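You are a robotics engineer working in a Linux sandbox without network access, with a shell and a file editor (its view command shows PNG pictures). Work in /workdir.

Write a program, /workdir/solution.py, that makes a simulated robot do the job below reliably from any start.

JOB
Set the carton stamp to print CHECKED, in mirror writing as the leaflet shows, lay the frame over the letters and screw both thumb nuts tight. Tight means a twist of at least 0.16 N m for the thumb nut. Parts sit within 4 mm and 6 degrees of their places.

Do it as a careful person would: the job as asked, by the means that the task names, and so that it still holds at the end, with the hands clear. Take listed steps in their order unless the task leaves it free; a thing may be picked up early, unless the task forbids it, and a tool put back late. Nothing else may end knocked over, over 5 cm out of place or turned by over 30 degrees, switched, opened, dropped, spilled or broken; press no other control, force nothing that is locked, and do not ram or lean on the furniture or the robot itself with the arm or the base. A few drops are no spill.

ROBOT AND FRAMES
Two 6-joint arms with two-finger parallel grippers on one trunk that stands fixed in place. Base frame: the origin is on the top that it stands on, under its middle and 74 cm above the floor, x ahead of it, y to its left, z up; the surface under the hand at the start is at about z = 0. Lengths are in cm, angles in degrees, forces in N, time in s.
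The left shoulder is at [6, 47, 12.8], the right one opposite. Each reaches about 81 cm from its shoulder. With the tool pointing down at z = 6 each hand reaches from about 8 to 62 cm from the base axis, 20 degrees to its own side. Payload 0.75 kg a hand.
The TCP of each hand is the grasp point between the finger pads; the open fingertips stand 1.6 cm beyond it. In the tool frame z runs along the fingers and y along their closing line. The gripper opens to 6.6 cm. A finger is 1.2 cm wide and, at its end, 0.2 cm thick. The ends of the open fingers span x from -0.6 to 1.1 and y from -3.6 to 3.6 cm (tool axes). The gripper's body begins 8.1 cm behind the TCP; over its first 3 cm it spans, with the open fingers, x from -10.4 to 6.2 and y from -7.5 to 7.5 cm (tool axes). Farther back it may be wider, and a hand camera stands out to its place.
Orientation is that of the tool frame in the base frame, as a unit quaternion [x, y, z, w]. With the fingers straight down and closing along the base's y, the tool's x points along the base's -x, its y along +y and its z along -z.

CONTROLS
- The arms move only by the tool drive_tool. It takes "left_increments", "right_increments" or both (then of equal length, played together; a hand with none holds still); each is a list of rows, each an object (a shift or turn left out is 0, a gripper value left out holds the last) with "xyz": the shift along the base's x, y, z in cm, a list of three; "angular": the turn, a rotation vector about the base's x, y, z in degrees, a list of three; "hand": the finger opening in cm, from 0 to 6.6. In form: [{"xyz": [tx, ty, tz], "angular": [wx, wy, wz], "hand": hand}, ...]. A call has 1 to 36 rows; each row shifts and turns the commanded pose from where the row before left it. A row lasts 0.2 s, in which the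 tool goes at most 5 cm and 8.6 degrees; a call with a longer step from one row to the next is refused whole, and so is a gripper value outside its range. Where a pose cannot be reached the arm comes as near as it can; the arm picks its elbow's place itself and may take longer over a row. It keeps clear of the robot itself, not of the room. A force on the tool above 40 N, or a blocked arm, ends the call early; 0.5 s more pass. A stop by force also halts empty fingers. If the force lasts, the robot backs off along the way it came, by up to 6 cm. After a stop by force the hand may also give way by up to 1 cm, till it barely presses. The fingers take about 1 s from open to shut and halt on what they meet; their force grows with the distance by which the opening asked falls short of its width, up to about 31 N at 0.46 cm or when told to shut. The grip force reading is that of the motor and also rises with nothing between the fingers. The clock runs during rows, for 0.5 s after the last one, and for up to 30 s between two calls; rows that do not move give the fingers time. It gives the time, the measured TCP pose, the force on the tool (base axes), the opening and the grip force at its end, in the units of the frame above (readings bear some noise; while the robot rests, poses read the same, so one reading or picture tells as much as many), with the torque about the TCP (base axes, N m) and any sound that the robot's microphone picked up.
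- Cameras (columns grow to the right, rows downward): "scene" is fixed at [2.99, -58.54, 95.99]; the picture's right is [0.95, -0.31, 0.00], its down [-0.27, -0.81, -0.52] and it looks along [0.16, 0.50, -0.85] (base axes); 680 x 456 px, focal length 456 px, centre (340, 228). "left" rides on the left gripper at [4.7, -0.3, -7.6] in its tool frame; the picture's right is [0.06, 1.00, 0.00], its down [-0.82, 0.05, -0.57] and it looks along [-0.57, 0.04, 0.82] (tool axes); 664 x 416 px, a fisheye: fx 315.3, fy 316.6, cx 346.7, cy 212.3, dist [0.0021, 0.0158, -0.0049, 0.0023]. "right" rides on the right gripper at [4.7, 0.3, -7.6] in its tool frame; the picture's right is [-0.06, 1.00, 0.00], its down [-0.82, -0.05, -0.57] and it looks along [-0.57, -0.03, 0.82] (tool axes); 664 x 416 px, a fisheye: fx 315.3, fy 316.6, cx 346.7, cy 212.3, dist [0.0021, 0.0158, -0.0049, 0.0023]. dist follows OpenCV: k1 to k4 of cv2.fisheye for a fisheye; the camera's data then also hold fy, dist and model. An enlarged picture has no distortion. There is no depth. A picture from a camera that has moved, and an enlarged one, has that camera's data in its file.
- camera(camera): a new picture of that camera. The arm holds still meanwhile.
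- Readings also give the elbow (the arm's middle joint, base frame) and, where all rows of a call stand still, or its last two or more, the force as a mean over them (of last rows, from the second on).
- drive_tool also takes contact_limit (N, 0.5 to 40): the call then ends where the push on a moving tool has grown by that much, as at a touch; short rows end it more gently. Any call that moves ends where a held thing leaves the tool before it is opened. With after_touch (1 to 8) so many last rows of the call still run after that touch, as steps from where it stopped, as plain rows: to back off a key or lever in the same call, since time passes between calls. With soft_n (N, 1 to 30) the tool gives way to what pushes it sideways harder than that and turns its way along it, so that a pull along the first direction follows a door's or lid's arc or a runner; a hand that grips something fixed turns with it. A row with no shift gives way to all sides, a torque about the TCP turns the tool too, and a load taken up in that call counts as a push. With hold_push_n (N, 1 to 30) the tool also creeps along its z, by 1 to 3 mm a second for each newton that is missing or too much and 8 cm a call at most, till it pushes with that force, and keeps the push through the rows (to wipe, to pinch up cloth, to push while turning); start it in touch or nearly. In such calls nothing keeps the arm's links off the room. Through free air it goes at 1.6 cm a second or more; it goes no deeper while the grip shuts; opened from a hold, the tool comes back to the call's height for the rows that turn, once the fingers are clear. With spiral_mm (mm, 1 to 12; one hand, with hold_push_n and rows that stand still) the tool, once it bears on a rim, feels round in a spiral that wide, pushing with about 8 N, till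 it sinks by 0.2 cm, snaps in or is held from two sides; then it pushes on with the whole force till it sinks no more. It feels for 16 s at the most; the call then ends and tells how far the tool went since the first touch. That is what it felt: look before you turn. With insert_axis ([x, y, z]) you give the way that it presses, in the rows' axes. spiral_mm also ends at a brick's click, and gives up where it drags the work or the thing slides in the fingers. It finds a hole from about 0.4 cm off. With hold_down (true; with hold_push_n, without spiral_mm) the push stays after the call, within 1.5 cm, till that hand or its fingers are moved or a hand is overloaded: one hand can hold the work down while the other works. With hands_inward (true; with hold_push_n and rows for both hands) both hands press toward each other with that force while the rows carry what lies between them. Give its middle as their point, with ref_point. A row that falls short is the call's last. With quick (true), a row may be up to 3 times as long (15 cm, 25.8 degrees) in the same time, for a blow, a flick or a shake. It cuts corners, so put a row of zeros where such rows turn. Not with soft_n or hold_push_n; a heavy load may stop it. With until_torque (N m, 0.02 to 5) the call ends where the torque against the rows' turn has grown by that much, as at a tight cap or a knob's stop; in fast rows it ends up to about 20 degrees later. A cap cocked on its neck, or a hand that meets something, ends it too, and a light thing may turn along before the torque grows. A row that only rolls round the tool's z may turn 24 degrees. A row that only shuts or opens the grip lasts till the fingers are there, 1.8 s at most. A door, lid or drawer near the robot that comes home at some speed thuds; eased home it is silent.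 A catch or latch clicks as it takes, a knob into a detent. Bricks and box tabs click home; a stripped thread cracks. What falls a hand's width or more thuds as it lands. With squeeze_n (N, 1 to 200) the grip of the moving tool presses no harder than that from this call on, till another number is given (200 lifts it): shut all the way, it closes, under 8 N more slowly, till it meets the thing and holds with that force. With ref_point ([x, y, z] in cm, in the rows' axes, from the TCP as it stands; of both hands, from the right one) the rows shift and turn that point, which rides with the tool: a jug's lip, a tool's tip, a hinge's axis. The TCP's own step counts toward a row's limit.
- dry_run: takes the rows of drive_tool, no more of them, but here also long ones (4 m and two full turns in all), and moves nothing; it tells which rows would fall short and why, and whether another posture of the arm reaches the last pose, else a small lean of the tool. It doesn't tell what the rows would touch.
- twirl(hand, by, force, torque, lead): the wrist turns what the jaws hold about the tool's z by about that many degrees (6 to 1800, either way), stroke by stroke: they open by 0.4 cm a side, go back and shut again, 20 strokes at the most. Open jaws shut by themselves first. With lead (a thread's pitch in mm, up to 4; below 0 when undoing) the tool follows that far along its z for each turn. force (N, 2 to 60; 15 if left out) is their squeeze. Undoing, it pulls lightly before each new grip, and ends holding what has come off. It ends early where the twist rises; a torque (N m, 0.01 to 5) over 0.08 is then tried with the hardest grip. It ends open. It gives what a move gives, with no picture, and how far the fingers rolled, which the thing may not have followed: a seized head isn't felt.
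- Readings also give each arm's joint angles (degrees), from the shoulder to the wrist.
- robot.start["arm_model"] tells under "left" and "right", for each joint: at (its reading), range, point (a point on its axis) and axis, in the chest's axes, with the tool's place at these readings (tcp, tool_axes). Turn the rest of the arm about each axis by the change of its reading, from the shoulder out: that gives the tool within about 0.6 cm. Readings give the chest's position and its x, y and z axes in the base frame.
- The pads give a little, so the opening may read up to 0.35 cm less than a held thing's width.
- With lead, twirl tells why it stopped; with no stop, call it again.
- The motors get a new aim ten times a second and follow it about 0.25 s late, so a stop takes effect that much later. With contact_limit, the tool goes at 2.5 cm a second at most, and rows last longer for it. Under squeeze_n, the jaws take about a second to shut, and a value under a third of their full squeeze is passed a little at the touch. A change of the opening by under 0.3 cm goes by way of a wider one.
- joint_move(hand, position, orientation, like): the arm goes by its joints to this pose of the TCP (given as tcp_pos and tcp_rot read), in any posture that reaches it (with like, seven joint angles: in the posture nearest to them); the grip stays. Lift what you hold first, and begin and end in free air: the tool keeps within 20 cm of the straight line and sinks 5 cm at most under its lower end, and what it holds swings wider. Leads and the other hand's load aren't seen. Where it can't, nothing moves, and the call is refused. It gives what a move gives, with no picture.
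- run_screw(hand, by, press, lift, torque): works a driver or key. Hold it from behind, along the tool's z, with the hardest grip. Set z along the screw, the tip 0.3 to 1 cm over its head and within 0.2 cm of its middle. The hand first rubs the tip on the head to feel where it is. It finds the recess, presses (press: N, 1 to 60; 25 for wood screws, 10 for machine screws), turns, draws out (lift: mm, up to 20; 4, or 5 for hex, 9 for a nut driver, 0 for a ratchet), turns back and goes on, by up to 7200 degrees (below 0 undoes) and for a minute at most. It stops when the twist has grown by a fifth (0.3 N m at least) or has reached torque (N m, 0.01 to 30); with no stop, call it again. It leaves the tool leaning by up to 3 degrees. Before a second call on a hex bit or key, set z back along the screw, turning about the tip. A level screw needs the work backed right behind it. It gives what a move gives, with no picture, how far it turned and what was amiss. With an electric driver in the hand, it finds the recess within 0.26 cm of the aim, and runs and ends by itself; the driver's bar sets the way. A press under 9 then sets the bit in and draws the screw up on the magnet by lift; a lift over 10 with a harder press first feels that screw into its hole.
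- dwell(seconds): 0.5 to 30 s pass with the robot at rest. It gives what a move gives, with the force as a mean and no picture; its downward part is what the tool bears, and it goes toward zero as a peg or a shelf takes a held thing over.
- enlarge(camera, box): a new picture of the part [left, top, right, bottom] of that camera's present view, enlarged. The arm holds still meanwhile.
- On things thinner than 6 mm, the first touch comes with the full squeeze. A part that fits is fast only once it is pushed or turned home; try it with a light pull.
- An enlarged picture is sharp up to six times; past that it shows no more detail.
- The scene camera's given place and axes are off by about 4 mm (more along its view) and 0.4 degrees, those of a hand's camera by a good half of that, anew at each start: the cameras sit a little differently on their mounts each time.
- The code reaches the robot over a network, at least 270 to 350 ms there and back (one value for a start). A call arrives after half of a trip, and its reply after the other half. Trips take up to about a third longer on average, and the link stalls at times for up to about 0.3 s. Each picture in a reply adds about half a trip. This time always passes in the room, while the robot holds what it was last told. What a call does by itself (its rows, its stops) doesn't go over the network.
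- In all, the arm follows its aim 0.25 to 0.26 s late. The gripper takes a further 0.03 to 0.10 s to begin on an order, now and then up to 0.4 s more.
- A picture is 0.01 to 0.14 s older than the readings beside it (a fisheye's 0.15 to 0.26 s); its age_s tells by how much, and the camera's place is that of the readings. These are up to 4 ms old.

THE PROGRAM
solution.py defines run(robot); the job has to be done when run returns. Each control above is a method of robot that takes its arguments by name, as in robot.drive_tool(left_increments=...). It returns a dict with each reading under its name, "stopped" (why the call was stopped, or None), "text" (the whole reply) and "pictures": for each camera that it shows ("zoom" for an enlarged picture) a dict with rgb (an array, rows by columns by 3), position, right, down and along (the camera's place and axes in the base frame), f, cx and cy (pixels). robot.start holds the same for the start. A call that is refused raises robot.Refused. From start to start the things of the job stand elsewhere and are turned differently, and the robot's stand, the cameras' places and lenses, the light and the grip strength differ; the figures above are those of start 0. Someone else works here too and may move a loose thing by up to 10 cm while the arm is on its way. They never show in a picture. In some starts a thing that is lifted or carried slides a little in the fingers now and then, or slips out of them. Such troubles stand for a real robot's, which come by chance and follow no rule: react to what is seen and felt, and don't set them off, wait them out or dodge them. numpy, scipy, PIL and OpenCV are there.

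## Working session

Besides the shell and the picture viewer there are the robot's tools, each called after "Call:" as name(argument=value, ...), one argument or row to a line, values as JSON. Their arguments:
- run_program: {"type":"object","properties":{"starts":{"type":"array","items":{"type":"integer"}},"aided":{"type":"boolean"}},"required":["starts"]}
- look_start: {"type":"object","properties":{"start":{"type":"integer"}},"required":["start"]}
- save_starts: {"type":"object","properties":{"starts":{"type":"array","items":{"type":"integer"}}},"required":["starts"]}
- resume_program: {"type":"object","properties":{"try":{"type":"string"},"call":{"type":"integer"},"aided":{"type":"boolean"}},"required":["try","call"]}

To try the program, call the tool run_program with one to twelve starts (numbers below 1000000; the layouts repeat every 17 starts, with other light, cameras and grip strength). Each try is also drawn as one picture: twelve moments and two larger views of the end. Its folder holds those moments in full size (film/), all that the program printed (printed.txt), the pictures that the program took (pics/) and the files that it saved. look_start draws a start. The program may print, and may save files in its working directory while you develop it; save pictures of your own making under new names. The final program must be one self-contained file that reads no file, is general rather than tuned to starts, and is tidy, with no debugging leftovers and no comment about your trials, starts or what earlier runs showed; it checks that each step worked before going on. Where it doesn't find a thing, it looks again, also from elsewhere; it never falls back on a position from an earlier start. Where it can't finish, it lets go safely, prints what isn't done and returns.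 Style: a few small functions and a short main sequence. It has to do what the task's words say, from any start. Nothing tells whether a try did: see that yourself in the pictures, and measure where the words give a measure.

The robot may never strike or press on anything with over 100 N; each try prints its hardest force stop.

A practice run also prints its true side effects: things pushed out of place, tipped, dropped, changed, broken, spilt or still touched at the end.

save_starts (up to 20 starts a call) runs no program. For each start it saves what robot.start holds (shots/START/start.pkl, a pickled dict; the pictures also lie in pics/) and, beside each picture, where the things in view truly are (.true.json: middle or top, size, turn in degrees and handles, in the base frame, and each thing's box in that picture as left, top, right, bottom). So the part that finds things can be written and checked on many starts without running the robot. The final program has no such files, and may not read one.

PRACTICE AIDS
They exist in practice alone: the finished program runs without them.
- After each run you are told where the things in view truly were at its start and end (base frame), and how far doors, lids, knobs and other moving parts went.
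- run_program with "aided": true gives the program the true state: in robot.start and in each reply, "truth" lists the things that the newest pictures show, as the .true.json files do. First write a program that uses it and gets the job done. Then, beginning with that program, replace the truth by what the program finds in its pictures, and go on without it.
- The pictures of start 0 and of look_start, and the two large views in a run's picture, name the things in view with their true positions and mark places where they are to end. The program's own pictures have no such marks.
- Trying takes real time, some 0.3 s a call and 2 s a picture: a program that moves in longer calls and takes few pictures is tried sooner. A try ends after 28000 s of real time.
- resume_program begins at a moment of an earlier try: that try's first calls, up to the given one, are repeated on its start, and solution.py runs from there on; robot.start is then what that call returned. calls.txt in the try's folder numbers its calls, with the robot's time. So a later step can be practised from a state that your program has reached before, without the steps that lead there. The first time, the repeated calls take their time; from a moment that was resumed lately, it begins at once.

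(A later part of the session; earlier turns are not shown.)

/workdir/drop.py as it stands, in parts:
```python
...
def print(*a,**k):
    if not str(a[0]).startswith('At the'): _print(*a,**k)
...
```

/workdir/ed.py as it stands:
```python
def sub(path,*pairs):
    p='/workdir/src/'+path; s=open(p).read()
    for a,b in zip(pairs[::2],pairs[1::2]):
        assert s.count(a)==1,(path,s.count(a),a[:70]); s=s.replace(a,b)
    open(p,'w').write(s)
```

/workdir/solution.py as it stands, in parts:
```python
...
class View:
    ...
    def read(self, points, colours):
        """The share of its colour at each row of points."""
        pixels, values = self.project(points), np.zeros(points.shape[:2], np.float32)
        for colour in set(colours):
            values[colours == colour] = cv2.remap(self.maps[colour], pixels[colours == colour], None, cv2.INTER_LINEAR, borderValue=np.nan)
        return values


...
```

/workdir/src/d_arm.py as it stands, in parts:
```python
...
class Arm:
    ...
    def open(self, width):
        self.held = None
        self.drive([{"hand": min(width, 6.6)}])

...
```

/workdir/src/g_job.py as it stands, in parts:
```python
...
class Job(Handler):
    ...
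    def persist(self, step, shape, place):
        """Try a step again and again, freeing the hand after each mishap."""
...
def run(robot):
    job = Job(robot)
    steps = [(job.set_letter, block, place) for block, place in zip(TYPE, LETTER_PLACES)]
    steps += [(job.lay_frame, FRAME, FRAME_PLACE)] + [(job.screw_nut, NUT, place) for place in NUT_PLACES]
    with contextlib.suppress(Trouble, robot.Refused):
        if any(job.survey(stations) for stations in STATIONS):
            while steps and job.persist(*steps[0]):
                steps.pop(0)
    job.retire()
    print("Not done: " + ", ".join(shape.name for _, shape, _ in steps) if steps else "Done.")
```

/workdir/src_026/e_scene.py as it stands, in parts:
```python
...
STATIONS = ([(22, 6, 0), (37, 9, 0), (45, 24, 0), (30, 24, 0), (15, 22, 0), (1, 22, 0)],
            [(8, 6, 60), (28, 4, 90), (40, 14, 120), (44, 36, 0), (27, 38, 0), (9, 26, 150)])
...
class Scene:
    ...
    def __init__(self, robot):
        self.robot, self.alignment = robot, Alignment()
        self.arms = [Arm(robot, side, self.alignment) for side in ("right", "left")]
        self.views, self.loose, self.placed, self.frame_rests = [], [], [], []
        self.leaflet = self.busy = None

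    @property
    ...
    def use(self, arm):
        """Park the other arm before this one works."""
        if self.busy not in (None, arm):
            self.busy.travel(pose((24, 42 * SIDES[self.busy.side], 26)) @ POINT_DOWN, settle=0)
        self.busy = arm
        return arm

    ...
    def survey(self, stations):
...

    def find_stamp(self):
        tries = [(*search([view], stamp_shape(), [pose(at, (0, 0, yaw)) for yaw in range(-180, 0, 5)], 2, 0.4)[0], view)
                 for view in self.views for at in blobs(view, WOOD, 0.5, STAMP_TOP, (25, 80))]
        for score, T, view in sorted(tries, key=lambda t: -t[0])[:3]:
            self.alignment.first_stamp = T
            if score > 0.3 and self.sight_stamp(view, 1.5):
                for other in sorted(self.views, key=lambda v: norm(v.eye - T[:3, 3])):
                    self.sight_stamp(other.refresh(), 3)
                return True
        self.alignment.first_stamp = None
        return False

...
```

```bash
cd /workdir; cat src/a_geometry.py src/b_shapes.py
```

```text
"""Set the carton stamp to print CHECKED, lay the frame over the letters and screw both thumb nuts tight.

Lengths are in cm and angles in degrees. A pose is a 4 x 4 matrix; a small motion is a 6-vector (shift, turn).
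The arm's readings are off by some degrees, so each fit is made by measuring both parts with the hand camera.
"""
import collections
import contextlib
import functools
import itertools

import cv2
import numpy as np
from scipy.spatial.transform import Rotation

inv = np.linalg.inv
norm = np.linalg.norm


class Trouble(Exception):
    """A step has not worked."""


# ------------------------------------------------------------------ geometry

def pose(at=(0, 0, 0), turn=(0, 0, 0)):
    T = np.eye(4)
    T[:3, :3] = cv2.Rodrigues(np.radians(np.array(turn, float)))[0]
    T[:3, 3] = at
    return T


def nudge(T, motion):
    """T shifted, and turned about its own origin, in the base's axes."""
    out = pose(T[:3, 3] + motion[:3], motion[3:])
    out[:3, :3] = out[:3, :3] @ T[:3, :3]
    return out


def gap(A, B):
    """The motion that takes A to B."""
    return np.r_[B[:3, 3] - A[:3, 3], Rotation.from_matrix(B[:3, :3] @ A[:3, :3].T).as_rotvec(degrees=True)]


def raised(T, height):
    return pose((0, 0, height)) @ T


def apply(T, points):
    return points @ T[:3, :3].T + T[:3, 3]


def unit(v):
    return v / (norm(v, axis=-1, keepdims=True) + 1e-12)


def tipping(a, b):
    """The shortest turn that takes the direction a to b."""
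    axis = np.cross(a, b)
    return unit(axis) * np.degrees(np.arctan2(norm(axis), np.dot(a, b)))


def spread(*sigmas):
    return np.diag(np.square(sigmas))


def wrap(angle):
    return (angle + 180) % 360 - 180


def heading(v):
    return np.degrees(np.arctan2(v[1], v[0]))


def grid(*axes):
    return np.array(list(itertools.product(*axes)), float)


def box(x, y):
    return [(x, y), (-x, y), (-x, -y), (x, -y)]


def ring(radius, x=0.0, corners=16):
    return [(x + radius * np.cos(a), radius * np.sin(a)) for a in np.arange(corners) * 2 * np.pi / corners]


def mirrored(half):
    return half + [(x, -y) for x, y in half[::-1] if y]


# ------------------------------------------------------------------ what the things look like

# CREASE and RIM are edges that show only as a change of brightness or of hue, either way.
BLUE, WHITE, GOLD, WOOD, DARK, CREASE, RIM = range(7)
UP = np.array([0.0, 0.0, 1.0])


class Shape:
    """Coloured prisms (colour, z0, z1, outline, *holes) inside a box of the given half sizes.

    The edges are sampled at the given step; slop tells how far they may appear from their true places.
    The prisms in blank have no edges of their own and only hide others."""
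    CELL = 0.04

    def __init__(self, name, half, step, slop, *prisms, blank=()):
        self.name, self.half, self.slop, self.prisms, self.solids, edges = name, np.array(half, float), slop, prisms, [], []
        for number, (colour, z0, z1, *rings) in enumerate((*prisms, *blank)):
            rings = [np.array(r, np.float32) for r in rings]
            mask = np.zeros(np.int32(2 * self.half[1::-1] / self.CELL) + 9, np.uint8)
            cv2.fillPoly(mask, [np.int32(16 * self.cells(r)) for r in rings], 1, shift=4)
            self.solids.append((colour, z0, z1, mask))
            for k, r in enumerate(rings if number < len(prisms) else ()):
                r = r if (cv2.contourArea(r, True) > 0) == (k == 0) else r[::-1]
                sides = unit(np.cross(np.c_[np.roll(r, -1, 0) - r, 0 * r[:, 0]], UP))
                for a, b, side, before in zip(r, np.roll(r, -1, 0), sides, np.roll(sides, 1, 0)):
                    for p, q, other in (((*a, z1), (*b, z1), UP), ((*a, z0), (*b, z0), -UP), ((*a, z0), (*a, z1), before)):
                        p, q = np.array(p), np.array(q)
                        count = round(norm(q - p) / step + 0.2)
                        edges += [(*(p + (q - p) * (i + 0.5) / count), *unit(q - p), *side, *other, colour) for i in range(count)]
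        edges = np.array(edges)
        inner = edges[:, :3] + 0.08 * (edges[:, 9:12] - edges[:, 6:9])
        edges = edges[(self.colour_at(inner) != edges[:, 12]) | (edges[:, 11] == 0)]
        self.points, self.along, self.face1, self.face2 = np.split(edges[:, :12], 4, 1)
        self.colours = edges[:, 12].astype(int)
        self.corners = grid(*[(-h, h) for h in self.half])
        self.parts = [self.corners + 0.08 * np.sign(self.corners)]

    def cells(self, points):
        return (points[..., :2] + self.half[:2]) / self.CELL + 4

    def colour_at(self, points):
        column, row = np.moveaxis(np.rint(self.cells(points)).astype(int), -1, 0)
        found = np.full(row.shape, -1)
        for colour, z0, z1, mask in self.solids:
            inside = mask[row.clip(0, len(mask) - 1), column.clip(0, mask.shape[1] - 1)] > 0
            found[inside & (z0 < points[..., 2]) & (points[..., 2] < z1)] = colour
        return found

    def outline(self, T, eye, most=2000, creases=False):
        """Points where a colour of the shape ends as seen from eye, their outward normals and the colour.

        With creases, all edges of white and golden parts are given, as creases and rims."""
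        rays = unit(self.points - apply(inv(T), eye))
        facing = np.array([(rays * face).sum(1) < 0 for face in (self.face1, self.face2)]).sum(0)
        colours = np.array([BLUE, CREASE, RIM, WOOD, DARK])[self.colours] if creases else self.colours
        sharp = (colours >= CREASE) & ((self.face1 * self.face2).sum(1) < 0.5)
        keep = np.flatnonzero((facing == 1) | (facing == 2) & sharp)
        keep = keep[::len(keep) // most + 1]
        points, rays, colours = self.points[keep], rays[keep], colours[keep]
        normals = unit(np.cross(rays, self.along[keep]))
        outward = (self.face1 + self.face2)[keep]
        normals *= np.copysign(1, (normals * outward).sum(1))[:, None]
        depths = np.arange(-3, 3, 0.1)
        beside = points + 0.07 * np.where((colours >= CREASE)[:, None], outward, normals)
        met = self.colour_at(beside[:, None] + depths[:, None] * rays[:, None])
        seen = ~((met == colours[:, None]) | (met >= 0) & (depths < -0.15)).any(1)
        return apply(T, points[seen]), normals[seen] @ T[:3, :3].T, colours[seen]


def letter_block(name, half_width, *glyph):
    return Shape(name, (half_width, 1.8, 1.35), 0.1, 0.015, (WHITE, -1.35, -0.84, box(half_width, 1.8)),
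                 (WHITE, -0.84, 1.06, box(half_width, 1.39)), (BLUE, 1.14, 1.355, *glyph))


BLOCKS = {block.name: block for block in (
    letter_block("D", 0.975, mirrored([(0.83, 1.15), (0.2, 1.15), (-0.16, 1.12), (-0.47, 0.95), (-0.69, 0.67), (-0.79, 0.35), (-0.82, 0)]),
                 mirrored([(0.45, 0.77), (0.15, 0.77), (-0.06, 0.74), (-0.27, 0.6), (-0.4, 0.33), (-0.43, 0)])),
    letter_block("E", 0.82, [(0.68, 1.15), (-0.62, 1.15), (-0.62, 0.78), (0.33, 0.78), (0.33, 0.21), (-0.55, 0.21), (-0.55, -0.17),
                             (0.33, -0.17), (0.33, -0.78), (-0.67, -0.78), (-0.67, -1.15), (0.68, -1.15)]),
    letter_block("K", 0.93, [(0.79, 1.15), (0.43, 1.15), (0.43, 0.11), (-0.32, 1.15), (-0.73, 1.15), (-0.02, 0.17), (-0.79, -1.15),
                             (-0.37, -1.15), (0.21, -0.11), (0.43, -0.32), (0.43, -1.15), (0.79, -1.15)]),
    letter_block("C", 0.885, [(-0.73, 0.54), (-0.59, 0.87), (-0.36, 1.09), (-0.05, 1.16), (0.29, 1.1), (0.58, 0.85), (0.72, 0.44), (0.76, 0),
                              (0.72, -0.44), (0.58, -0.85), (0.29, -1.1), (-0.05, -1.16), (-0.36, -1.09), (-0.6, -0.85), (-0.74, -0.51),
                              (-0.46, -0.35), (-0.31, -0.67), (-0.05, -0.8), (0.22, -0.7), (0.38, -0.38), (0.42, 0), (0.38, 0.38),
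                              (0.22, 0.7), (-0.05, 0.8), (-0.29, 0.68), (-0.44, 0.42)]),
    letter_block("H", 1.02, mirrored([(0.88, 1.15), (0.44, 1.15), (0.44, 0.185), (-0.44, 0.185), (-0.44, 1.15), (-0.88, 1.15)])),
    letter_block("A", 1.06, [(0.23, 1.15), (-0.23, 1.15), (-0.93, -1.15), (-0.54, -1.15), (-0.37, -0.56), (0.37, -0.56), (0.54, -1.15), (0.93, -1.15)],
                 [(0, 0.76), (-0.3, -0.19), (0.3, -0.19)]))}
LETTERS = list(BLOCKS.values())
NUT = Shape("nut", (1.25, 1.25, 0.6), 0.1, 0.03, (GOLD, -0.6, 0.6, ring(1.225, corners=32), ring(0.33)))
FRAME = Shape("frame", (11.2, 2.6, 0.2), 0.15, 0.02, (BLUE, -0.2, 0.2, box(11.2, 2.6), box(6.65, 1.53), ring(0.35, 9.95), ring(0.35, -9.95)))
FRAME.parts = [side * grid(x, y, (-0.25, 0.25)) for x, y in (((-11.3, 11.3), (1.47, 2.68)), ((6.6, 11.3), (-2.68, 2.68))) for side in (1, -1)]
WORD = "CHECKED"
STAMP_TOP, CHANNEL_END, CHANNEL_DEPTH, STUD = 9.1, 6.53, 0.6, 9.95
STAMP_METAL = [side * grid(x, y, (0, 0)) - [0, 0, 0.9] * grid((1, 1), (1, 1), (0, 1)) for x, y in (((-12, 12), (1.6, 3.2)), ((6.2, 12), (-3.2, 3.2))) for side in (1, -1)]
# The things' places, counted from the middle of the stamp's face. The word is set from its last letter on.
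TYPE = [BLOCKS[letter] for letter in reversed(WORD)]
LETTER_PLACES = [pose((2 * sum(before.half[0] for before in TYPE[:k]) + block.half[0] - CHANNEL_END, 0, block.half[2] - CHANNEL_DEPTH))
                 for k, block in enumerate(TYPE)]
FRAME_PLACE, NUT_PLACES = pose((0, 0, 0.2)), [pose((x, 0, 1.0)) for x in (STUD, -STUD)]
PARTS = [*TYPE, FRAME, NUT, NUT]
LEAFLET = Shape("leaflet", (21, 14.85, 0.1), 1.0, 0.2, (WHITE, -0.05, 0.05, box(21, 14.85)))
FINGER_END = 1.6
TIP = np.array([(0.75, 3.3), (0.75, 3.5), (0.17, 5.48), (-1.9, 4.2), (-0.22, 3.3)])
OPEN_TIPS = Shape("fingertips", (2, 6, 0.1), 0.05, 0.02, (DARK, -0.02, 0.02, TIP), (DARK, -0.02, 0.02, TIP * [1, -1]))

# The gripper in its tool frame: one shut finger as a stack of rectangles (z, x0, x1, y0, y1), and the body.
SECTIONS = np.array([(1.65, -0.3, 0.85, -0.05, 0.3), (-4.5, -3.2, 2.2, 0.35, 2.8), (-7.2, -3.2, 3, 0.8, 4.5)])
FINGER = np.concatenate([grid((x0, (x0 + x1) / 2, x1), (y0, y1), [z]) for z, x0, x1, y0, y1
                         in np.r_[np.linspace(*SECTIONS[:2], 10), np.linspace(*SECTIONS[1:], 4)[1:]]])
BODY = np.concatenate([grid(np.linspace(-10.4, -3, 6), (-3.5, 0, 3.5), [-8.1]), grid((-3.2, 0, 3.2), np.linspace(-7.5, 7.5, 11), (-7.2, -10)),
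                       grid((4, 6.2), (-2, 0, 2), [-6.8]), grid([-11.5], (-3, 0, 3), (-9, -11, -13)), grid((-5, 5), (-5, 5), (-12, -16, -20, -24))])


@functools.cache
def stamp_shape(letters=0, framed=False):
    """The stamp's face with so many letters in it. The last letter has play, so it is no landmark."""
    face = (BLUE, 0, 0.4, *FRAME.prisms[0][3:]) if framed else (WHITE, -0.06, -0.02, box(11.5, 2.8), box(6.55, 1.89))
    glyphs = [(BLUE, 1.89, 2.105, *[np.add(r, T[:2, 3]) for r in block.prisms[2][3:]]) for block, T in zip(TYPE[:-1][:letters], LETTER_PLACES)]
    half = CHANNEL_END if letters == len(TYPE) else sum(block.half[0] for block in TYPE[:letters])
    row = [(WHITE, -0.6, top, np.add(box(half + 0.05, y), (half - CHANNEL_END, 0))) for top, y in ((-0.01, 1.88), (1.81, 1.39))]
    return Shape("stamp", (11.5, 2.8, 2.2), 0.15, 0.035, face, *glyphs, blank=row if letters else ())


def fingers(opening):
    return [(FINGER + [0, opening / 2, 0]) * [1, side, 1] for side in (1, -1)]
```

```bash
cd /workdir; cat src/c_view.py src/f_plan.py; cat traced.txt; cat dev.py
```

```text
# ------------------------------------------------------------------ pictures

# share: how much of the visible outline lies on edges; blue: the same for its blue part; seen: how much of it is in view.
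Fit = collections.namedtuple("Fit", "shape pose covariance share blue seen")
NO_FIT = Fit(None, None, None, 0, 0, 0)


def ramp(value, zero, one):
    return np.clip((value - zero) / (one - zero), 0, 1)


def camera_pose(picture):
    T = pose(picture["position"])
    T[:3, :3] = Rotation.from_matrix(np.stack([picture[k] for k in ("right", "down", "along")], 1)).as_matrix()
    return T


def project(lens, camera, points):
    x, y, z = np.moveaxis(np.float32(apply(inv(camera), points)), -1, 0)
    if lens.get("model") == "fisheye":
        r = np.hypot(x, y) + 1e-9
        angle = np.arctan2(r, z)
        scale = angle * np.polyval([*lens["dist"][::-1], 1], np.minimum(angle * angle, 2)) / r
    else:
        scale = 1 / np.maximum(z, 0.5)
    return np.float32(np.stack([x * scale * lens["f"] + lens["cx"] - 0.5, y * scale * lens.get("fy", lens["f"]) + lens["cy"] - 0.5], -1))


def tones(rgb):
    """How much redder than blue each pixel is, and how bright."""
    smooth = cv2.GaussianBlur(rgb.astype(np.float32), (0, 0), 0.8) + 4
    return np.log(smooth[..., 0] / smooth[..., 2]), smooth.mean(-1)


def table_tone(rgb):
    warmth, light = tones(rgb)
    lit = light > 0.6 * np.percentile(light, 85)
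    wood = lit & (abs(warmth - np.percentile(warmth[lit], 80)) < 0.15)
    return np.median(warmth[wood]), np.median(light[wood])


class View:
    """A picture split into the things' colours, and the pose of its camera. Hidden pixels are NaN."""

    def __init__(self, picture, camera, table):
        self.lens, self.camera, self.screen = picture, camera, None
        warmth, light = tones(picture["rgb"])
        warmth, light = warmth - table[0], light / table[1]
        pale, gold = ramp(warmth, -0.08, -0.36), ramp(warmth, 0.35, 0.8)
        blue, shade = ramp(warmth, -0.52, -1.0) * ramp(light, 0.03, 0.06), -np.log(light + 0.2)
        self.maps = np.float32([blue, pale * ramp(light, 0.2, 0.7), gold, (1 - pale - gold) * ramp(light, 0.2, 0.35), shade, shade, warmth])

    @property
    def eye(self):
        return self.camera[:3, 3]

    def project(self, points):
        return project(self.lens, self.camera, points)

    def hide(self, points, fill=np.nan):
        mask = np.zeros(self.maps.shape[1:], np.uint8)
        cv2.fillConvexPoly(mask, cv2.convexHull(np.int32(self.project(points))), 1)
        self.maps[:, mask > 0] = fill

    def outline(self, shape, T, **options):
        """The shape's outline, but for what lies behind the screen, a (shape, pose) in the foreground."""
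        points, normals, colours = shape.outline(T, self.eye, **options)
        if self.screen is None:
            return points, normals, colours
        rays = points[:, None] + np.arange(0.15, 4, 0.15)[:, None] * unit(self.eye - points)[:, None]
        seen = (self.screen[0].colour_at(apply(inv(self.screen[1]), rays)) < 0).all(1)
        return points[seen], normals[seen], colours[seen]

    def read(self, points, colours):
        """The share of its colour at each row of points."""
        pixels, values = self.project(points), np.zeros(points.shape[:2], np.float32)
        for colour in set(colours):
            values[colours == colour] = cv2.remap(self.maps[colour], pixels[colours == colour], None, cv2.INTER_LINEAR, borderValue=np.nan)
        return values


def search(views, shape, poses, reach, step):
    """Slide each pose over the table; gives (contrast along the outline, pose) at the best shift of each."""
    shifts = grid(*[np.arange(-reach, reach + step / 2, step)] * 2, [0])
    found = []
    for T in poses:
        total, seen, count = 0, 0, 0
        for view in views:
            points, normals, colours = view.outline(shape, T, most=400 if shape.name == "stamp" else 150)
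            inner, outer = (view.read((points + side * 0.7 * step * normals)[:, None] + shifts, colours) for side in (-1, 1))
            total, seen, count = total + np.nansum(inner - outer, 0), seen + np.isfinite(inner - outer).sum(0), len(points)
        score = total / (0.6 * seen + 0.4 * np.maximum(seen, min(count, 150)) + 1e-6)
        found.append((score.max(), pose(shifts[score.argmax()]) @ T))
    return sorted(found, key=lambda f: -f[0])


def edge_offsets(view, points, normals, colours, reach):
    """How far outside each point its colour ends, the size of a pixel there, and the edge's strength (NaN if hidden)."""
    pixel = norm(points - view.eye, axis=1) / view.lens["f"]
    step = np.maximum(reach / 10, 0.6 * pixel)
    ticks = np.arange(-12.5, 13)
    profile = view.read(points[:, None] + (ticks * step[:, None])[..., None] * normals[:, None], colours)
    fall = np.nan_to_num(profile[:, :-1] - profile[:, 1:])
    fall = np.where((colours >= CREASE)[:, None], abs(fall), fall.clip(0))
    windows = np.lib.stride_tricks.sliding_window_view(fall, 5, 1)
    best = (windows @ [1, 2, 3, 2, 1] * np.exp(-(np.arange(-10, 11) / 11) ** 2)).argmax(1)
    window = windows[np.arange(len(points)), best]
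    offsets = (best - 10 + window @ np.arange(-2, 3) / (window.sum(1) + 1e-6)) * step
    return offsets, pixel, window.sum(1) + 0 * profile[:, 9:17].sum(1)


def fit(view, shape, start, expected, doubt, reach):
    """Pull the shape's outline onto the picture's edges, against the covariance doubt of the expected pose."""
    T, prior = start, inv(doubt)
    for k, reach in enumerate(reach * np.array([1, 0.7, 0.5, 0.4, 0.35, 0.3, 0.25, 0.15])):
        points, normals, colours = view.outline(shape, T, creases=k > 2 and shape.name != "stamp")
        if k <= 2 and shape in LETTERS and (colours == BLUE).sum() > 60:
            points, normals, colours = (a[colours == BLUE] for a in (points, normals, colours))
        offsets, pixel, strength = edge_offsets(view, points, normals, colours, reach)
        noise = shape.slop + 0.8 * pixel
        slopes = np.c_[normals, np.radians(np.cross(points - T[:3, 3], normals))]
        motion, error = np.zeros(6), gap(T, expected)
        for width in (0.6, 0.3, 0.2, 0.15):
            misses = (offsets - slopes @ motion) / np.maximum(width * reach, noise)
            weights = np.nan_to_num(ramp(strength, 0.08, 0.35)) / (1 + misses ** 2) ** 1.5 / noise ** 2 * 30 / max(len(points), 30)
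            covariance = inv(prior + slopes.T * weights @ slopes)
            motion = covariance @ (prior @ error + slopes.T * weights @ offsets)
        T = nudge(T, motion)
    seen, met = np.isfinite(strength), (strength > 0.12) & (abs(offsets) < 2 * noise)
    return Fit(shape, T, covariance, met.sum() / (seen.sum() + 10), (met & (colours == BLUE)).sum() / ((seen & (colours == BLUE)).sum() + 10), seen.mean())


def locate(view, shape, expected, doubt, reach):
    """Fit the shape where it is expected and, if that isn't convincing, at the likeliest place within reach."""
    found = fit(view, shape, expected, expected, doubt, 0.3)
    if found.share < 0.9 and reach:
        start = search([view], shape, [nudge(expected, np.r_[np.zeros(5), yaw * reach]) for yaw in (-2, -1, 0, 1, 2)], reach, reach / 7)[0][1]
        found = max(found, fit(view, shape, start, expected, doubt, 0.3 + 0.2 * reach), key=lambda f: f.share - 0.03 * (f is not found))
    return found


# ------------------------------------------------------------------ choosing grips and resting places

# hand: the tool's pose in the thing's frame; regrips: how often the thing must be set down before it can go to its place.
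Grip = collections.namedtuple("Grip", "hand opening cost regrips")
Pick = collections.namedtuple("Pick", "cost arm grip direct total")
LOOK_BACK = 7.0
REGRIP_COST = 5.0


def backed(tool, distance):
    return tool @ pose((0, 0, -distance))


def grips(shape):
    def grip(yaw, lean, side, pinch, opening, regrips, cost=0.0):
        hand = pose(turn=(0, 0, yaw)) @ POINT_DOWN @ pose(turn=(0, lean, 0)) @ pose(turn=(side, 0, 0)) @ pose(np.negative(pinch))
        return Grip(hand, opening, cost + abs(side) / 10 + (not regrips) * abs(lean) / 10, regrips)

    if shape is FRAME:
        middle = [grip(yaw, lean, 0, (0.28, 0, depth), 6.6, 0, depth - 1.2) for yaw, lean, depth in grid((0, 180), (0, 12, -12, 24, -24), (1.2, 1.5))]
        off_middle = [grip(yaw, 0, 0, (0.28 + x, 0, 1.5), 6.6, 1, abs(x)) for yaw, x in grid((0, 180), (2, -2, 4, -4))]
        ends = [grip(yaw, lean, 0, (0.28, y, 1.5 + abs(lean) / 95), 6.0, 1, 3) for yaw, lean, y in grid((90, 270), (0, 25, -25, 40, -40), (8.9, -8.9))]
        return middle + off_middle + ends
    if shape is NUT:
        pinches = {0: 1.3, 15: 1.3, 25: 1.3, 36: 1.4, 48: 1.45, 132: 1.45, 144: 1.4, 180: 1.35}
        return [grip(yaw, lean, 0, (0.1 if depth < 1.4 else 0.28, 0, depth), 3.8, (size > 15) + (size > 90) + (size > 150))
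                for yaw in range(0, 360, 20) for size, depth in pinches.items() for lean in {size, -size}]
    leans = (0, 10, 20, 30, 40, 50, 60, 75, 90, 105, 130, 140, 180)
    wide = [grip(yaw, lean, 0, (0.28, 0, 1.25), 5.2, 0, 1) for yaw in (0, 180) for lean in (0, 10, -10)]
    return wide + [grip(yaw, way * lean, side, (0.28, 0, 1.25), 3.3 if yaw % 180 else 4.2, (yaw % 180 + abs(side) > 0 or lean > 10) + (lean > 55) + (lean > 145))
            for yaw in (0, 90, 180, 270) for lean in leans for way in (1, -1) for side in (0, 15, -15)
            if (way > 0 or lean % 180) and (lean < 100 or yaw % 180)]


def equivalents(shape, T):
    """The poses in which the shape looks the same as in T."""
    step = 20 if shape is NUT else 180 if shape in (FRAME, BLOCKS["H"]) else 360
    return [T @ pose(turn=(0, 0, yaw)) for yaw in range(0, 360, step)]


def easiest(arm, hand, goals):
    return min((arm.strain(T @ hand) + arm.strain(raised(T, 4) @ hand), k) for k, T in enumerate(goals))


class Planner:
    """Finds the next move that brings a thing toward its place, setting it down on the way where that is needed."""

    def __init__(self, scene, thing, place):
        self.scene, self.shape, self.obstacles = scene, thing.shape, scene.fixtures() + scene.things(but=thing)
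        goals, self.options = equivalents(thing.shape, scene.stamp @ place), []
        for arm, grip in itertools.product(scene.arms, grips(thing.shape)):
            ahead = REGRIP_COST * grip.regrips or min(easiest(arm, grip.hand, goals)[0], REGRIP_COST)
            if thing.shape is FRAME and grip.regrips:
                ahead += easiest(arm, grip.hand, scene.frame_rests or [thing.pose])[0]
            self.options.append(Pick(grip.cost + ahead, arm, grip, ahead < REGRIP_COST, None))
        self.takers = {option.arm for option in self.options if option.direct}
        self.options = sorted((option._replace(cost=option.cost + (option.arm not in self.takers)) for option in self.options), key=lambda o: o.cost)

    def effort(self, arm, tool, opening, floor):
        """How awkward it is to bring the hand to this pose along its own axis; infinite if it can't be done."""
        if tool[2, 2] > -0.55:
            return np.inf
        cost = arm.strain(tool) + arm.strain(backed(tool, LOOK_BACK)) + 4 * (1 + tool[2, 2])
        for points, least, ample, lowest in ((np.concatenate(fingers(opening)), 0.25, 1.0, 0.03), (BODY, 0.8, 3.0, 0.9)):
            if cost < np.inf:
                room = clearance(apply(tool, np.concatenate([points - back * UP for back in (0.3, 2, 4, LOOK_BACK)])), self.obstacles)
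                tight = 8 * ramp(room, ample, least) ** 4 + 10 * (room < least)
                cost += tight if room > least / 5 and apply(tool, points)[:, 2].min() > floor + lowest else np.inf
        return cost

    def cost(self, plan, T):
        floor = min((self.shape.points @ T[2, :3]).min() + T[2, 3], 0.7)
        return plan.cost + self.effort(plan.arm, T @ plan.grip.hand, plan.grip.opening, floor)

    def pick(self, T, bound=np.inf):
        """The best way to pick the thing up from the pose T, or None if there is none that costs less than bound."""
        best = None
        for option in self.options:
            if option.cost >= bound:
                break
            cost = self.cost(option, T)
            if cost < bound:
                best, bound = option._replace(total=cost), cost
        return best

    def proven_pick(self, T):
        """The best pick that the robot itself finds within reach."""
        plan = self.pick(T)
        while plan and not self.scene.use(plan.arm).reaches(T @ plan.grip.hand):
            plan = self.pick(T)
        return plan

    def spots(self, arm):
        """Bare places on the table, the best first: roomy, near the stamp, and within reach of this arm and the one that goes on."""
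        ranked, spots = [], []
        for at in grid(np.arange(5, 54, 1.5), np.arange(-42, 43, 1.5), [0]):
            distance = {other: norm((at - other.shoulder)[:2]) for other in self.scene.arms}
            reach = max(55, distance[arm], min((distance[taker] for taker in self.takers), default=0))
            if min(distance.values()) > 24 and distance[arm] < 62 and (room := clearance(at[None], self.obstacles)) > 3.5:
                ranked.append((norm(at - self.scene.stamp[:3, 3]) / 5 - min(room, 10) + reach, *at))
        for _, *at in sorted(ranked):
            if len(spots) < 40 and all(norm(other - at) > 2.9 for other in spots) and bare(self.scene.views, at, 0):
                spots.append(np.array(at))
        return spots

    def rest(self, arm, opening, spots):
        """Where to set the held thing down so that it goes on most easily; it may be let go a little tilted."""
        hand, best, bound = inv(arm.grip), None, np.inf
        if self.shape is FRAME:
            return (self.scene.frame_rests[easiest(arm, hand, self.scene.frame_rests)[1]],) * 2
        others = np.outer((90, -90, 180), unit(hand[:3, 1] * [1, 1, 0])) if self.shape is NUT else LYING[:4]
        turns = [turn for turn in (UPRIGHT, *others) if (pose(turn=turn) @ hand)[2, 2] < -0.35]
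        for turn, at, yaw in itertools.product(turns, spots, range(0, 360, 30)):
            if bound < 0.2 + (REGRIP_COST + 2) * round(norm(turn) / 90):
                break
            T = resting(self.shape, at, turn, yaw)
            upright_tool = tipping((T @ hand)[:3, 2], -UP)
            tilted = nudge(T, np.r_[0, 0, 0, unit(upright_tool) * np.clip(norm(upright_tool) - 32, 0, 16)])
            tilted = raised(tilted, -apply(tilted, self.shape.points)[:, 2].min())
            cost = self.effort(arm, tilted @ hand, opening, -0.3)
            onward = self.pick(T, bound - cost) if cost < bound else None
            if onward:
                best, bound = (tilted, T), cost + onward.total
        return best


["find","approach","set_down","set_letter","lay_frame","screw_nut","recover"]


# ==================================================================== development logging
import pickle, time, traceback, os
exec(VIZ)
class Tap:
    def __init__(s, robot):
        s._r=robot; s.start=robot.start; s.Refused=robot.Refused; s.log=[]; s.t=0; s.npic=0
    def __getattr__(s, name):
        def call(**kw):
            r=getattr(s._r,name)(**kw); s.t=r.get('time_s',s.t)
            q=dict(r)
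            if r.get('pictures'):
                q['pictures']={k:dict(p,rgb=cv2.imencode('.png',p['rgb'],[cv2.IMWRITE_PNG_COMPRESSION,1])[1]) for k,p in r['pictures'].items()}; s.npic+=1
            s.log.append((name,kw,q)); s.last=r
            if r.get('stopped'): say('STOPPED',name,r['stopped'])
            odd=[l for l in r.get('text','').split('\n') if 'sound' in l or 'heard' in l or 'crack' in l]
            if odd: say('SOUND',odd)
            if len(s.log)%40==0: open('trace.txt','w').write('\n'.join(LINES)+'\n')
            return r
        return call
TAP=None; LINES=[]
def say(*a):
    LINES.append('%4d %6.1f '%(len(TAP.log),TAP.t)+' '.join(('%.2f'%x if isinstance(x,(float,np.floating)) else str(x)) for x in a))
np.set_printoptions(precision=2,suppress=True,linewidth=200)
def brief(T): return '(%.2f %.2f %.2f y%.1f t%.1f)'%(*T[:3,3],heading(T[:3,0]),np.degrees(np.arccos(np.clip(T[2,2],-1,1))))
def show(x):
    if isinstance(x,Thing): return x.shape.name+brief(x.pose)
    if isinstance(x,Arm): return x.side
    if isinstance(x,Pick): return 'Pick(%.2f %s hand%s %s)'%(x.total,x.arm.side,brief(x.grip.hand),x.direct)
    if isinstance(x,Shape): return x.name
    if isinstance(x,Fit): return 'nofit' if x.shape is None else '%s%s sh%.2f bl%.2f seen%.2f'%(x.shape.name,brief(x.pose),x.share,x.blue,x.seen)
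    if isinstance(x,np.ndarray): return brief(x) if x.shape==(4,4) else str(x) if x.size<9 else '[..]'
    if isinstance(x,(list,tuple)): return '['+' '.join(show(y) for y in x[:7])+']'
    if isinstance(x,(View,Scene,Alignment)) or type(x).__name__ in ('Job','dict_values'): return ''
    return '%.2f'%x if isinstance(x,(float,np.floating)) else str(x)
def trace(owner,name,enter=False,extra=None):
    f=owner[name] if isinstance(owner,dict) else getattr(owner,name)
    def g(*a,**k):
        args=' '.join(show(x) for x in a); n=len(TAP.log)
        if enter: say('>',name,args)
        try: r=f(*a,**k)
        except Trouble as e:
            say('!',name,e); raise
        say('<' if enter else ' ',name,'' if enter else args,'=',show(r),extra(a,r,len(TAP.log)-n) if extra else ''); return r
    if isinstance(owner,dict): owner[name]=g
    else: setattr(owner,name,g)
FITS=[]
_fit=fit
def fit(view,shape,start,expected,doubt,reach):
    r=_fit(view,shape,start,expected,doubt,reach)
    if not hasattr(view,'n'): view.n=len(TAP.log)
    FITS.append((view.n,shape.name,view.camera,r.pose,r.share,r.blue,r.seen,start,expected,doubt,reach,getattr(getattr(view,'arm',None),'tone',None),np.packbits(np.isnan(view.maps[0])) if not FITS or FITS[-1][0]!=view.n or FITS[-1][1]!=shape.name else None,(len(shape.prisms)-1,shape.prisms[0][0]==BLUE) if shape.name=='stamp' else None))
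    view.lastfit=r
    return r
_hv=HandView.__init__
def _hv2(s,*a): s.n=len(TAP.log); _hv(s,*a)
HandView.__init__=_hv2
trace(Arm,'move',extra=lambda a,r,n:'n%d miss %s F %s'%(n,gap(a[0].tool,a[1]),TAP.last.get(a[0].side+'_contact_force')))
trace(Alignment,'measure',extra=lambda a,r,n:'#%d sh%.2f e %s'%(a[1].n,a[1].lastfit.share,a[0].error(a[1].arm,a[1].reading)))
trace(globals(),'recognise',extra=lambda a,r,n:'#%d'%a[0].n)
trace(globals(),'read_letter',extra=lambda a,r,n:'#%d'%a[0].n)
trace(Arm,'press',extra=lambda a,r,n:'tool %s F %s | %s'%(brief(a[0].tool),TAP.last.get(a[0].side+'_contact_force'),' '.join(l for l in TAP.last['text'].split('\n') if not l.startswith(('left','right','time_s','chest')))))
trace(Arm,'roll',extra=lambda a,r,n:'tool %s j6 %.0f w %.2f twist %.2f F %s'%(brief(a[0].tool),TAP.last[a[0].side+'_joint angles'][6],a[0].opening,a[0].twist,TAP.last[a[0].side+'_contact_force']))
#extra=lambda a,r,n:'tool %s w %.2f %s'%(brief(a[0].tool),a[0].opening,' '.join(l for l in TAP.last['text'].split('\n') if not l.startswith(('left','right','time_s','chest','stopped')))))
trace(Job,'check',extra=lambda a,r,n:'#%d sh%.2f miss %s'%(len(TAP.log),FITS[-1][4],gap(a[3],a[2].pose)))
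trace(Arm,'close',extra=lambda a,r,n:'w %.2f'%a[0].opening)
trace(Scene,'inspect',extra=lambda a,r,n:'#%d'%len(TAP.log)); trace(Scene,'survey',extra=lambda a,r,n:' '.join(show(t) for t in a[0].loose)+' stamp'+brief(a[0].stamp)+' leaflet'+brief(a[0].leaflet))
trace(Job,'measure_held',extra=lambda a,r,n:'#%d sh%.2f grip %s'%(a[2].n,a[2].lastfit.share,gap(POINT_DOWN if a[1].grip[0,0]<0 else pose(turn=(180,0,0)),a[1].grip)))
trace(Job,'observe',extra=lambda a,r,n:str(gap(np.eye(4),r)))
if 'Job' in globals():
    for n in TRACED:
        if hasattr(Job,n): trace(Job,n,True)
        elif n in globals(): trace(globals(),n,True)
_run=globals().get('experiment') or run
def run(robot):
    global TAP
    TAP=Tap(robot); t=time.time(); c=time.process_time()
    try: _run(TAP)
    except Exception: say(traceback.format_exc()); print(traceback.format_exc()[-1500:])
    finally:
        open('trace.txt','w').write('\n'.join(LINES)+'\n')
        pickle.dump((robot.start,TAP.log,FITS),open('log.pkl','wb'))
        print('calls %d pics %d sim %.0f real %.0f cpu %.0f troubles %d'%(len(TAP.log),TAP.npic,TAP.t,time.time()-t,time.process_time()-c,sum('! set_letter' in l or '! lay_frame' in l or '! screw_nut' in l for l in LINES)))
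trace(Arm,'sink',extra=lambda a,r,n:'n%d miss %s F %s'%(n,gap(a[0].tool,a[1]),TAP.last.get(a[0].side+'_contact_force')))
trace(Arm,'reaches',extra=lambda a,r,n:'' if r else TAP.last['text'][:150])
```

```bash
cd /workdir; ls runs | tail -12; cat runs/026_start57/trace.txt | head -40; cat runs/026_start57/calls.txt | head -40; ls shots
```

```text
025_start11
025_start15
025_start4
025_start7
026_start56
026_start57
026_start58
026_start59
026_start60
026_start61
026_start64
026_start65
   4    5.3 STOPPED drive_tool stopped in row 4 (right hand): the arm was blocked (hand on the other arm); the commanded pose is now the measured one
   4    5.3 ! survey the right arm was stopped: stopped in row 4 (right hand): the arm was blocked (hand on the other arm); the commanded pose is now the measured one
1 1.0 s drive_tool
2 2.6 s drive_tool
3 2.9 s camera
4 5.3 s drive_tool
5 6.3 s drive_tool
6 9.3 s drive_tool
0
1
10
11
12
13
14
15
16
2
3
4
5
6
7
8
9
```

```bash
cd /workdir; cat > starts.py <<'E'
import pickle,glob,re,numpy as np
seen={}
for d in sorted(glob.glob('runs/*_start*')):
    s=int(d.split('start')[1])
    if s in seen: continue
    try: st=pickle.load(open(d+'/log.pkl','rb'))[0]
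    except Exception as e: continue
    if st['time_s']>0: continue
    seen[s]=st
for s in sorted(seen):
    st=seen[s]
    print(s,s%17,np.round(st['left_tcp_pos'],0),np.round(st['right_tcp_pos'],0), np.round(st['left_elbow'],0), np.round(st['right_elbow'],0))
E
timeout 500 python3 starts.py
```

```text
0 0 [30. 20. 28.] [28. -6. 28.] [11. 41. 42.] [ 15. -31.  37.]
2 2 [29. 20. 28.] [ 27. -10.  30.] [10. 42. 43.] [ 14. -34.  40.]
3 3 [32. 26. 28.] [28. -5. 28.] [ 9. 44. 43.] [ 15. -29.  36.]
4 4 [40. 38. 28.] [29. -4. 28.] [12. 46. 43.] [ 17. -27.  33.]
5 5 [27. 11. 30.] [ 32. -15.  28.] [13. 35. 40.] [ 14. -37.  40.]
6 6 [27.  9. 28.] [ 29. -20.  28.] [14. 34. 40.] [ 10. -42.  43.]
7 7 [31. 17. 28.] [28. -8. 28.] [12. 39. 42.] [ 14. -33.  38.]
8 8 [30. 18. 28.] [28. -8. 28.] [12. 40. 42.] [ 14. -32.  39.]
9 9 [29. 20. 28.] [ 27. -10.  30.] [10. 42. 43.] [ 13. -34.  39.]
10 10 [37. 42. 28.] [ 30. -47.  32.] [ 8. 47. 43.] [  2. -47.  43.]
11 11 [28. 36. 35.] [ 30. -47.  32.] [ 4. 48. 43.] [  2. -47.  43.]
12 12 [28.  8. 28.] [ 33. -13.  28.] [14. 33. 39.] [ 15. -36.  40.]
13 13 [33. 13. 28.] [27. -9. 28.] [15. 35. 39.] [ 13. -34.  39.]
14 14 [30. 19. 28.] [28. -8. 28.] [11. 41. 42.] [ 14. -32.  39.]
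15 15 [30. 19. 30.] [28. -7. 28.] [11. 41. 42.] [ 15. -31.  37.]
16 16 [30. 18. 28.] [27. -9. 28.] [12. 40. 42.] [ 13. -34.  40.]
17 0 [28. 21. 30.] [29. -4. 28.] [ 9. 43. 43.] [ 16. -27.  34.]
18 1 [28.  8. 28.] [ 32. -15.  28.] [15. 32. 38.] [ 13. -37.  41.]
19 2 [33. 13. 28.] [ 27. -10.  28.] [15. 36. 40.] [ 13. -35.  40.]
20 3 [33. 25. 28.] [ 30. -47.  32.] [11. 44. 43.] [  2. -47.  43.]
21 4 [31. 28. 31.] [29. -4. 28.] [ 8. 46. 43.] [ 16. -27.  34.]
22 5 [31. 17. 28.] [ 32. -15.  28.] [12. 39. 42.] [ 14. -37.  41.]
23 6 [28.  8. 30.] [ 30. -19.  30.] [14. 32. 38.] [ 12. -40.  42.]
24 7 [30. 19. 28.] [28. -7. 28.] [11. 41. 42.] [ 15. -31.  37.]
25 8 [28. 22. 31.] [29. -4. 28.] [ 9. 43. 43.] [ 16. -28.  34.]
26 9 [31. 17. 28.] [28. -8. 28.] [13. 39. 42.] [ 14. -33.  38.]
27 10 [31. 28. 30.] [29. -4. 28.] [ 8. 46. 44.] [ 17. -27.  34.]
28 11 [39. 44. 28.] [ 30. -47.  32.] [10. 47. 43.] [  2. -47.  43.]
29 12 [27.  9. 28.] [ 33. -13.  28.] [13. 34. 40.] [ 15. -35.  39.]
30 13 [26. 13. 31.] [ 32. -15.  28.] [11. 38. 42.] [ 14. -38.  41.]
31 14 [29. 20. 28.] [28. -8. 28.] [11. 42. 43.] [ 14. -33.  39.]
32 15 [31. 16. 28.] [ 33. -12.  28.] [13. 38. 41.] [ 16. -35.  39.]
34 0 [30. 19. 28.] [28. -8. 28.] [11. 41. 42.] [ 14. -33.  39.]
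35 1 [33. 13. 28.] [ 31. -17.  28.] [15. 35. 40.] [ 12. -39.  42.]
36 2 [30. 19. 31.] [27. -9. 28.] [11. 41. 42.] [ 13. -34.  39.]
37 3 [29. 20. 30.] [ 30. -47.  32.] [10. 42. 42.] [  2. -47.  43.]
38 4 [37. 38. 28.] [29. -3. 28.] [ 9. 46. 43.] [ 17. -25.  31.]
39 5 [31. 17. 28.] [ 32. -14.  28.] [12. 39. 42.] [ 15. -36.  40.]
40 6 [28.  7. 28.] [ 31. -17.  28.] [14. 32. 38.] [ 12. -39.  42.]
41 7 [30. 18. 28.] [ 33. -12.  28.] [11. 41. 42.] [ 16. -35.  39.]
42 8 [31. 17. 28.] [28. -7. 28.] [12. 40. 42.] [ 15. -32.  38.]
43 9 [26. 13. 31.] [ 27. -10.  28.] [11. 38. 41.] [ 13. -34.  40.]
44 10 [32. 27. 28.] [ 30. -47.  33.] [ 8. 45. 43.] [  2. -47.  43.]
45 11 [30. 38. 28.] [ 30. -47.  32.] [ 3. 48. 43.] [  2. -47.  43.]
46 12 [33. 13. 28.] [ 32. -14.  28.] [15. 36. 40.] [ 14. -36.  40.]
47 13 [26. 12. 31.] [28. -8. 28.] [12. 37. 41.] [ 14. -32.  38.]
48 14 [30. 18. 28.] [28. -6. 28.] [12. 41. 42.] [ 15. -30.  37.]
49 15 [32. 16. 28.] [ 33. -13.  28.] [14. 38. 41.] [ 15. -35.  40.]
50 16 [31. 16. 28.] [ 32. -16.  28.] [13. 39. 41.] [ 13. -38.  41.]
51 0 [33. 25. 28.] [27. -9. 28.] [11. 44. 43.] [ 13. -34.  39.]
52 1 [33. 12. 28.] [ 32. -15.  28.] [16. 34. 39.] [ 14. -37.  41.]
53 2 [32. 15. 28.] [28. -9. 28.] [14. 37. 41.] [ 13. -33.  39.]
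54 3 [35. 32. 28.] [29. -4. 28.] [ 9. 45. 43.] [ 16. -27.  33.]
55 4 [34. 36. 32.] [29. -4. 28.] [ 7. 46. 43.] [ 16. -27.  34.]
56 5 [31. 17. 28.] [ 27. -10.  28.] [12. 40. 42.] [ 13. -34.  40.]
57 6 [28.  6. 28.] [ 29. -20.  28.] [15. 30. 37.] [ 10. -42.  42.]
58 7 [29. 20. 28.] [28. -8. 28.] [10. 42. 42.] [ 14. -33.  38.]
59 8 [30. 18. 28.] [27. -9. 28.] [12. 41. 42.] [ 13. -34.  39.]
60 9 [31. 17. 28.] [27. -9. 28.] [13. 39. 41.] [ 14. -34.  40.]
61 10 [30. 29. 32.] [ 30. -47.  33.] [ 7. 46. 44.] [  2. -47.  43.]
64 13 [33. 12. 28.] [27. -9. 28.] [16. 35. 39.] [ 13. -34.  40.]
65 14 [29. 20. 28.] [28. -7. 28.] [10. 43. 43.] [ 14. -32.  38.]
```

```bash
cd /workdir; cat ed.py; python3 - <<'E'
from ed import sub
sub('src/e_scene.py',
"        self.leaflet = self.busy = None\n",
"        self.leaflet, self.busy = None, self.arms[1]\n",
'''    def find_stamp(self):''',
'''    def take_stock(self):
        """Survey the table, again and from elsewhere if need be; tells whether the stamp was found."""
        for stations in 2 * STATIONS:
            with contextlib.suppress(Trouble, self.robot.Refused):
                if self.survey(stations):
                    return True
        return False

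    def find_stamp(self):''')
sub('src/g_job.py',
'''    with contextlib.suppress(Trouble, robot.Refused):
        if any(job.survey(stations) for stations in STATIONS):
            while steps and job.persist(*steps[0]):
                steps.pop(0)
''',
'''    if job.take_stock():
        while steps and job.persist(*steps[0]):
            steps.pop(0)
''')
E
python3 build.py final; awk 'length>130' solution.py | wc -l; awk 'length>120' solution.py | wc -l; awk 'length>140' solution.py | wc -l; python3 -m pyflakes solution.py 2>&1 | head; python3 -m pycodestyle --version; python3 -m black --version
```

```text
def sub(path,*pairs):
    p='/workdir/src/'+path; s=open(p).read()
    for a,b in zip(pairs[::2],pairs[1::2]):
        assert s.count(a)==1,(path,s.count(a),a[:70]); s=s.replace(a,b)
    open(p,'w').write(s)
1351 lines
51
86
24
python3.13: No module named pyflakesTraceback (most recent call last):
  File "<stdin>", line 2, in <module>
  File "/workdir/ed.py", line 2, in sub
    p='/workdir/src/'+path; s=open(p).read()
                              ~~~~^^^
FileNotFoundError: [Errno 2] No such file or directory: '/workdir/src/src/e_scene.py'
python3.13: No module named pycodestyle
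python3.13: No module named black
```

```bash
cd /workdir; python3 - <<'E'
from ed import sub
sub('e_scene.py',
"        self.leaflet = self.busy = None\n",
"        self.leaflet, self.busy = None, self.arms[1]\n",
'''    def find_stamp(self):''',
'''    def take_stock(self):
        """Survey the table, again and from elsewhere if need be; tells whether the stamp was found."""
        for stations in 2 * STATIONS:
            with contextlib.suppress(Trouble, self.robot.Refused):
                if self.survey(stations):
                    return True
        return False

    def find_stamp(self):''',
"        if self.busy not in (None, arm):\n", "        if self.busy is not arm:\n")
sub('g_job.py',
'''    with contextlib.suppress(Trouble, robot.Refused):
        if any(job.survey(stations) for stations in STATIONS):
            while steps and job.persist(*steps[0]):
                steps.pop(0)
''',
'''    if job.take_stock():
        while steps and job.persist(*steps[0]):
            steps.pop(0)
''')
E
python3 build.py final; awk 'length>120 {print FILENAME":"FNR": "length}' src/*.py | wc -l; cat > unused.py <<'E'
import ast,collections,re
src=open('solution.py').read(); t=ast.parse(src)
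words=collections.Counter(re.findall(r'[A-Za-z_]\w*',src))
for n in ast.walk(t):
    if isinstance(n,(ast.FunctionDef,ast.ClassDef)) and words[n.name]<2: print('unused def',n.name)
    if isinstance(n,ast.Name) and isinstance(n.ctx,ast.Store) and words[n.id]<2: print('unused name',n.id,n.lineno)
    if isinstance(n,ast.Attribute) and isinstance(n.ctx,ast.Store) and words[n.attr]<2: print('unused attr',n.attr,n.lineno)
for f in ast.walk(t):
    if isinstance(f,ast.FunctionDef):
        loads={n.id for n in ast.walk(f) if isinstance(n,ast.Name) and isinstance(n.ctx,ast.Load)}
        for a in f.args.args:
            if a.arg not in loads and a.arg!='self': print('unused arg',f.name,a.arg)
        for n in ast.walk(f):
            if isinstance(n,ast.Name) and isinstance(n.ctx,ast.Store) and n.id not in loads and n.id!='_': print('unused local',f.name,n.id)
print(sorted(((f.end_lineno-f.lineno+1,f.name) for f in ast.walk(t) if isinstance(f,ast.FunctionDef)),reverse=True)[:12])
E
python3 unused.py
```

```text
1358 lines
86
unused def run
[(26, 'screw_nut'), (25, 'pick'), (22, '__init__'), (19, 'rest'), (19, 'patches'), (19, 'outline'), (19, 'grips'), (19, 'fit'), (18, 'move'), (18, 'check'), (17, 'measure'), (16, 'bring')]
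```

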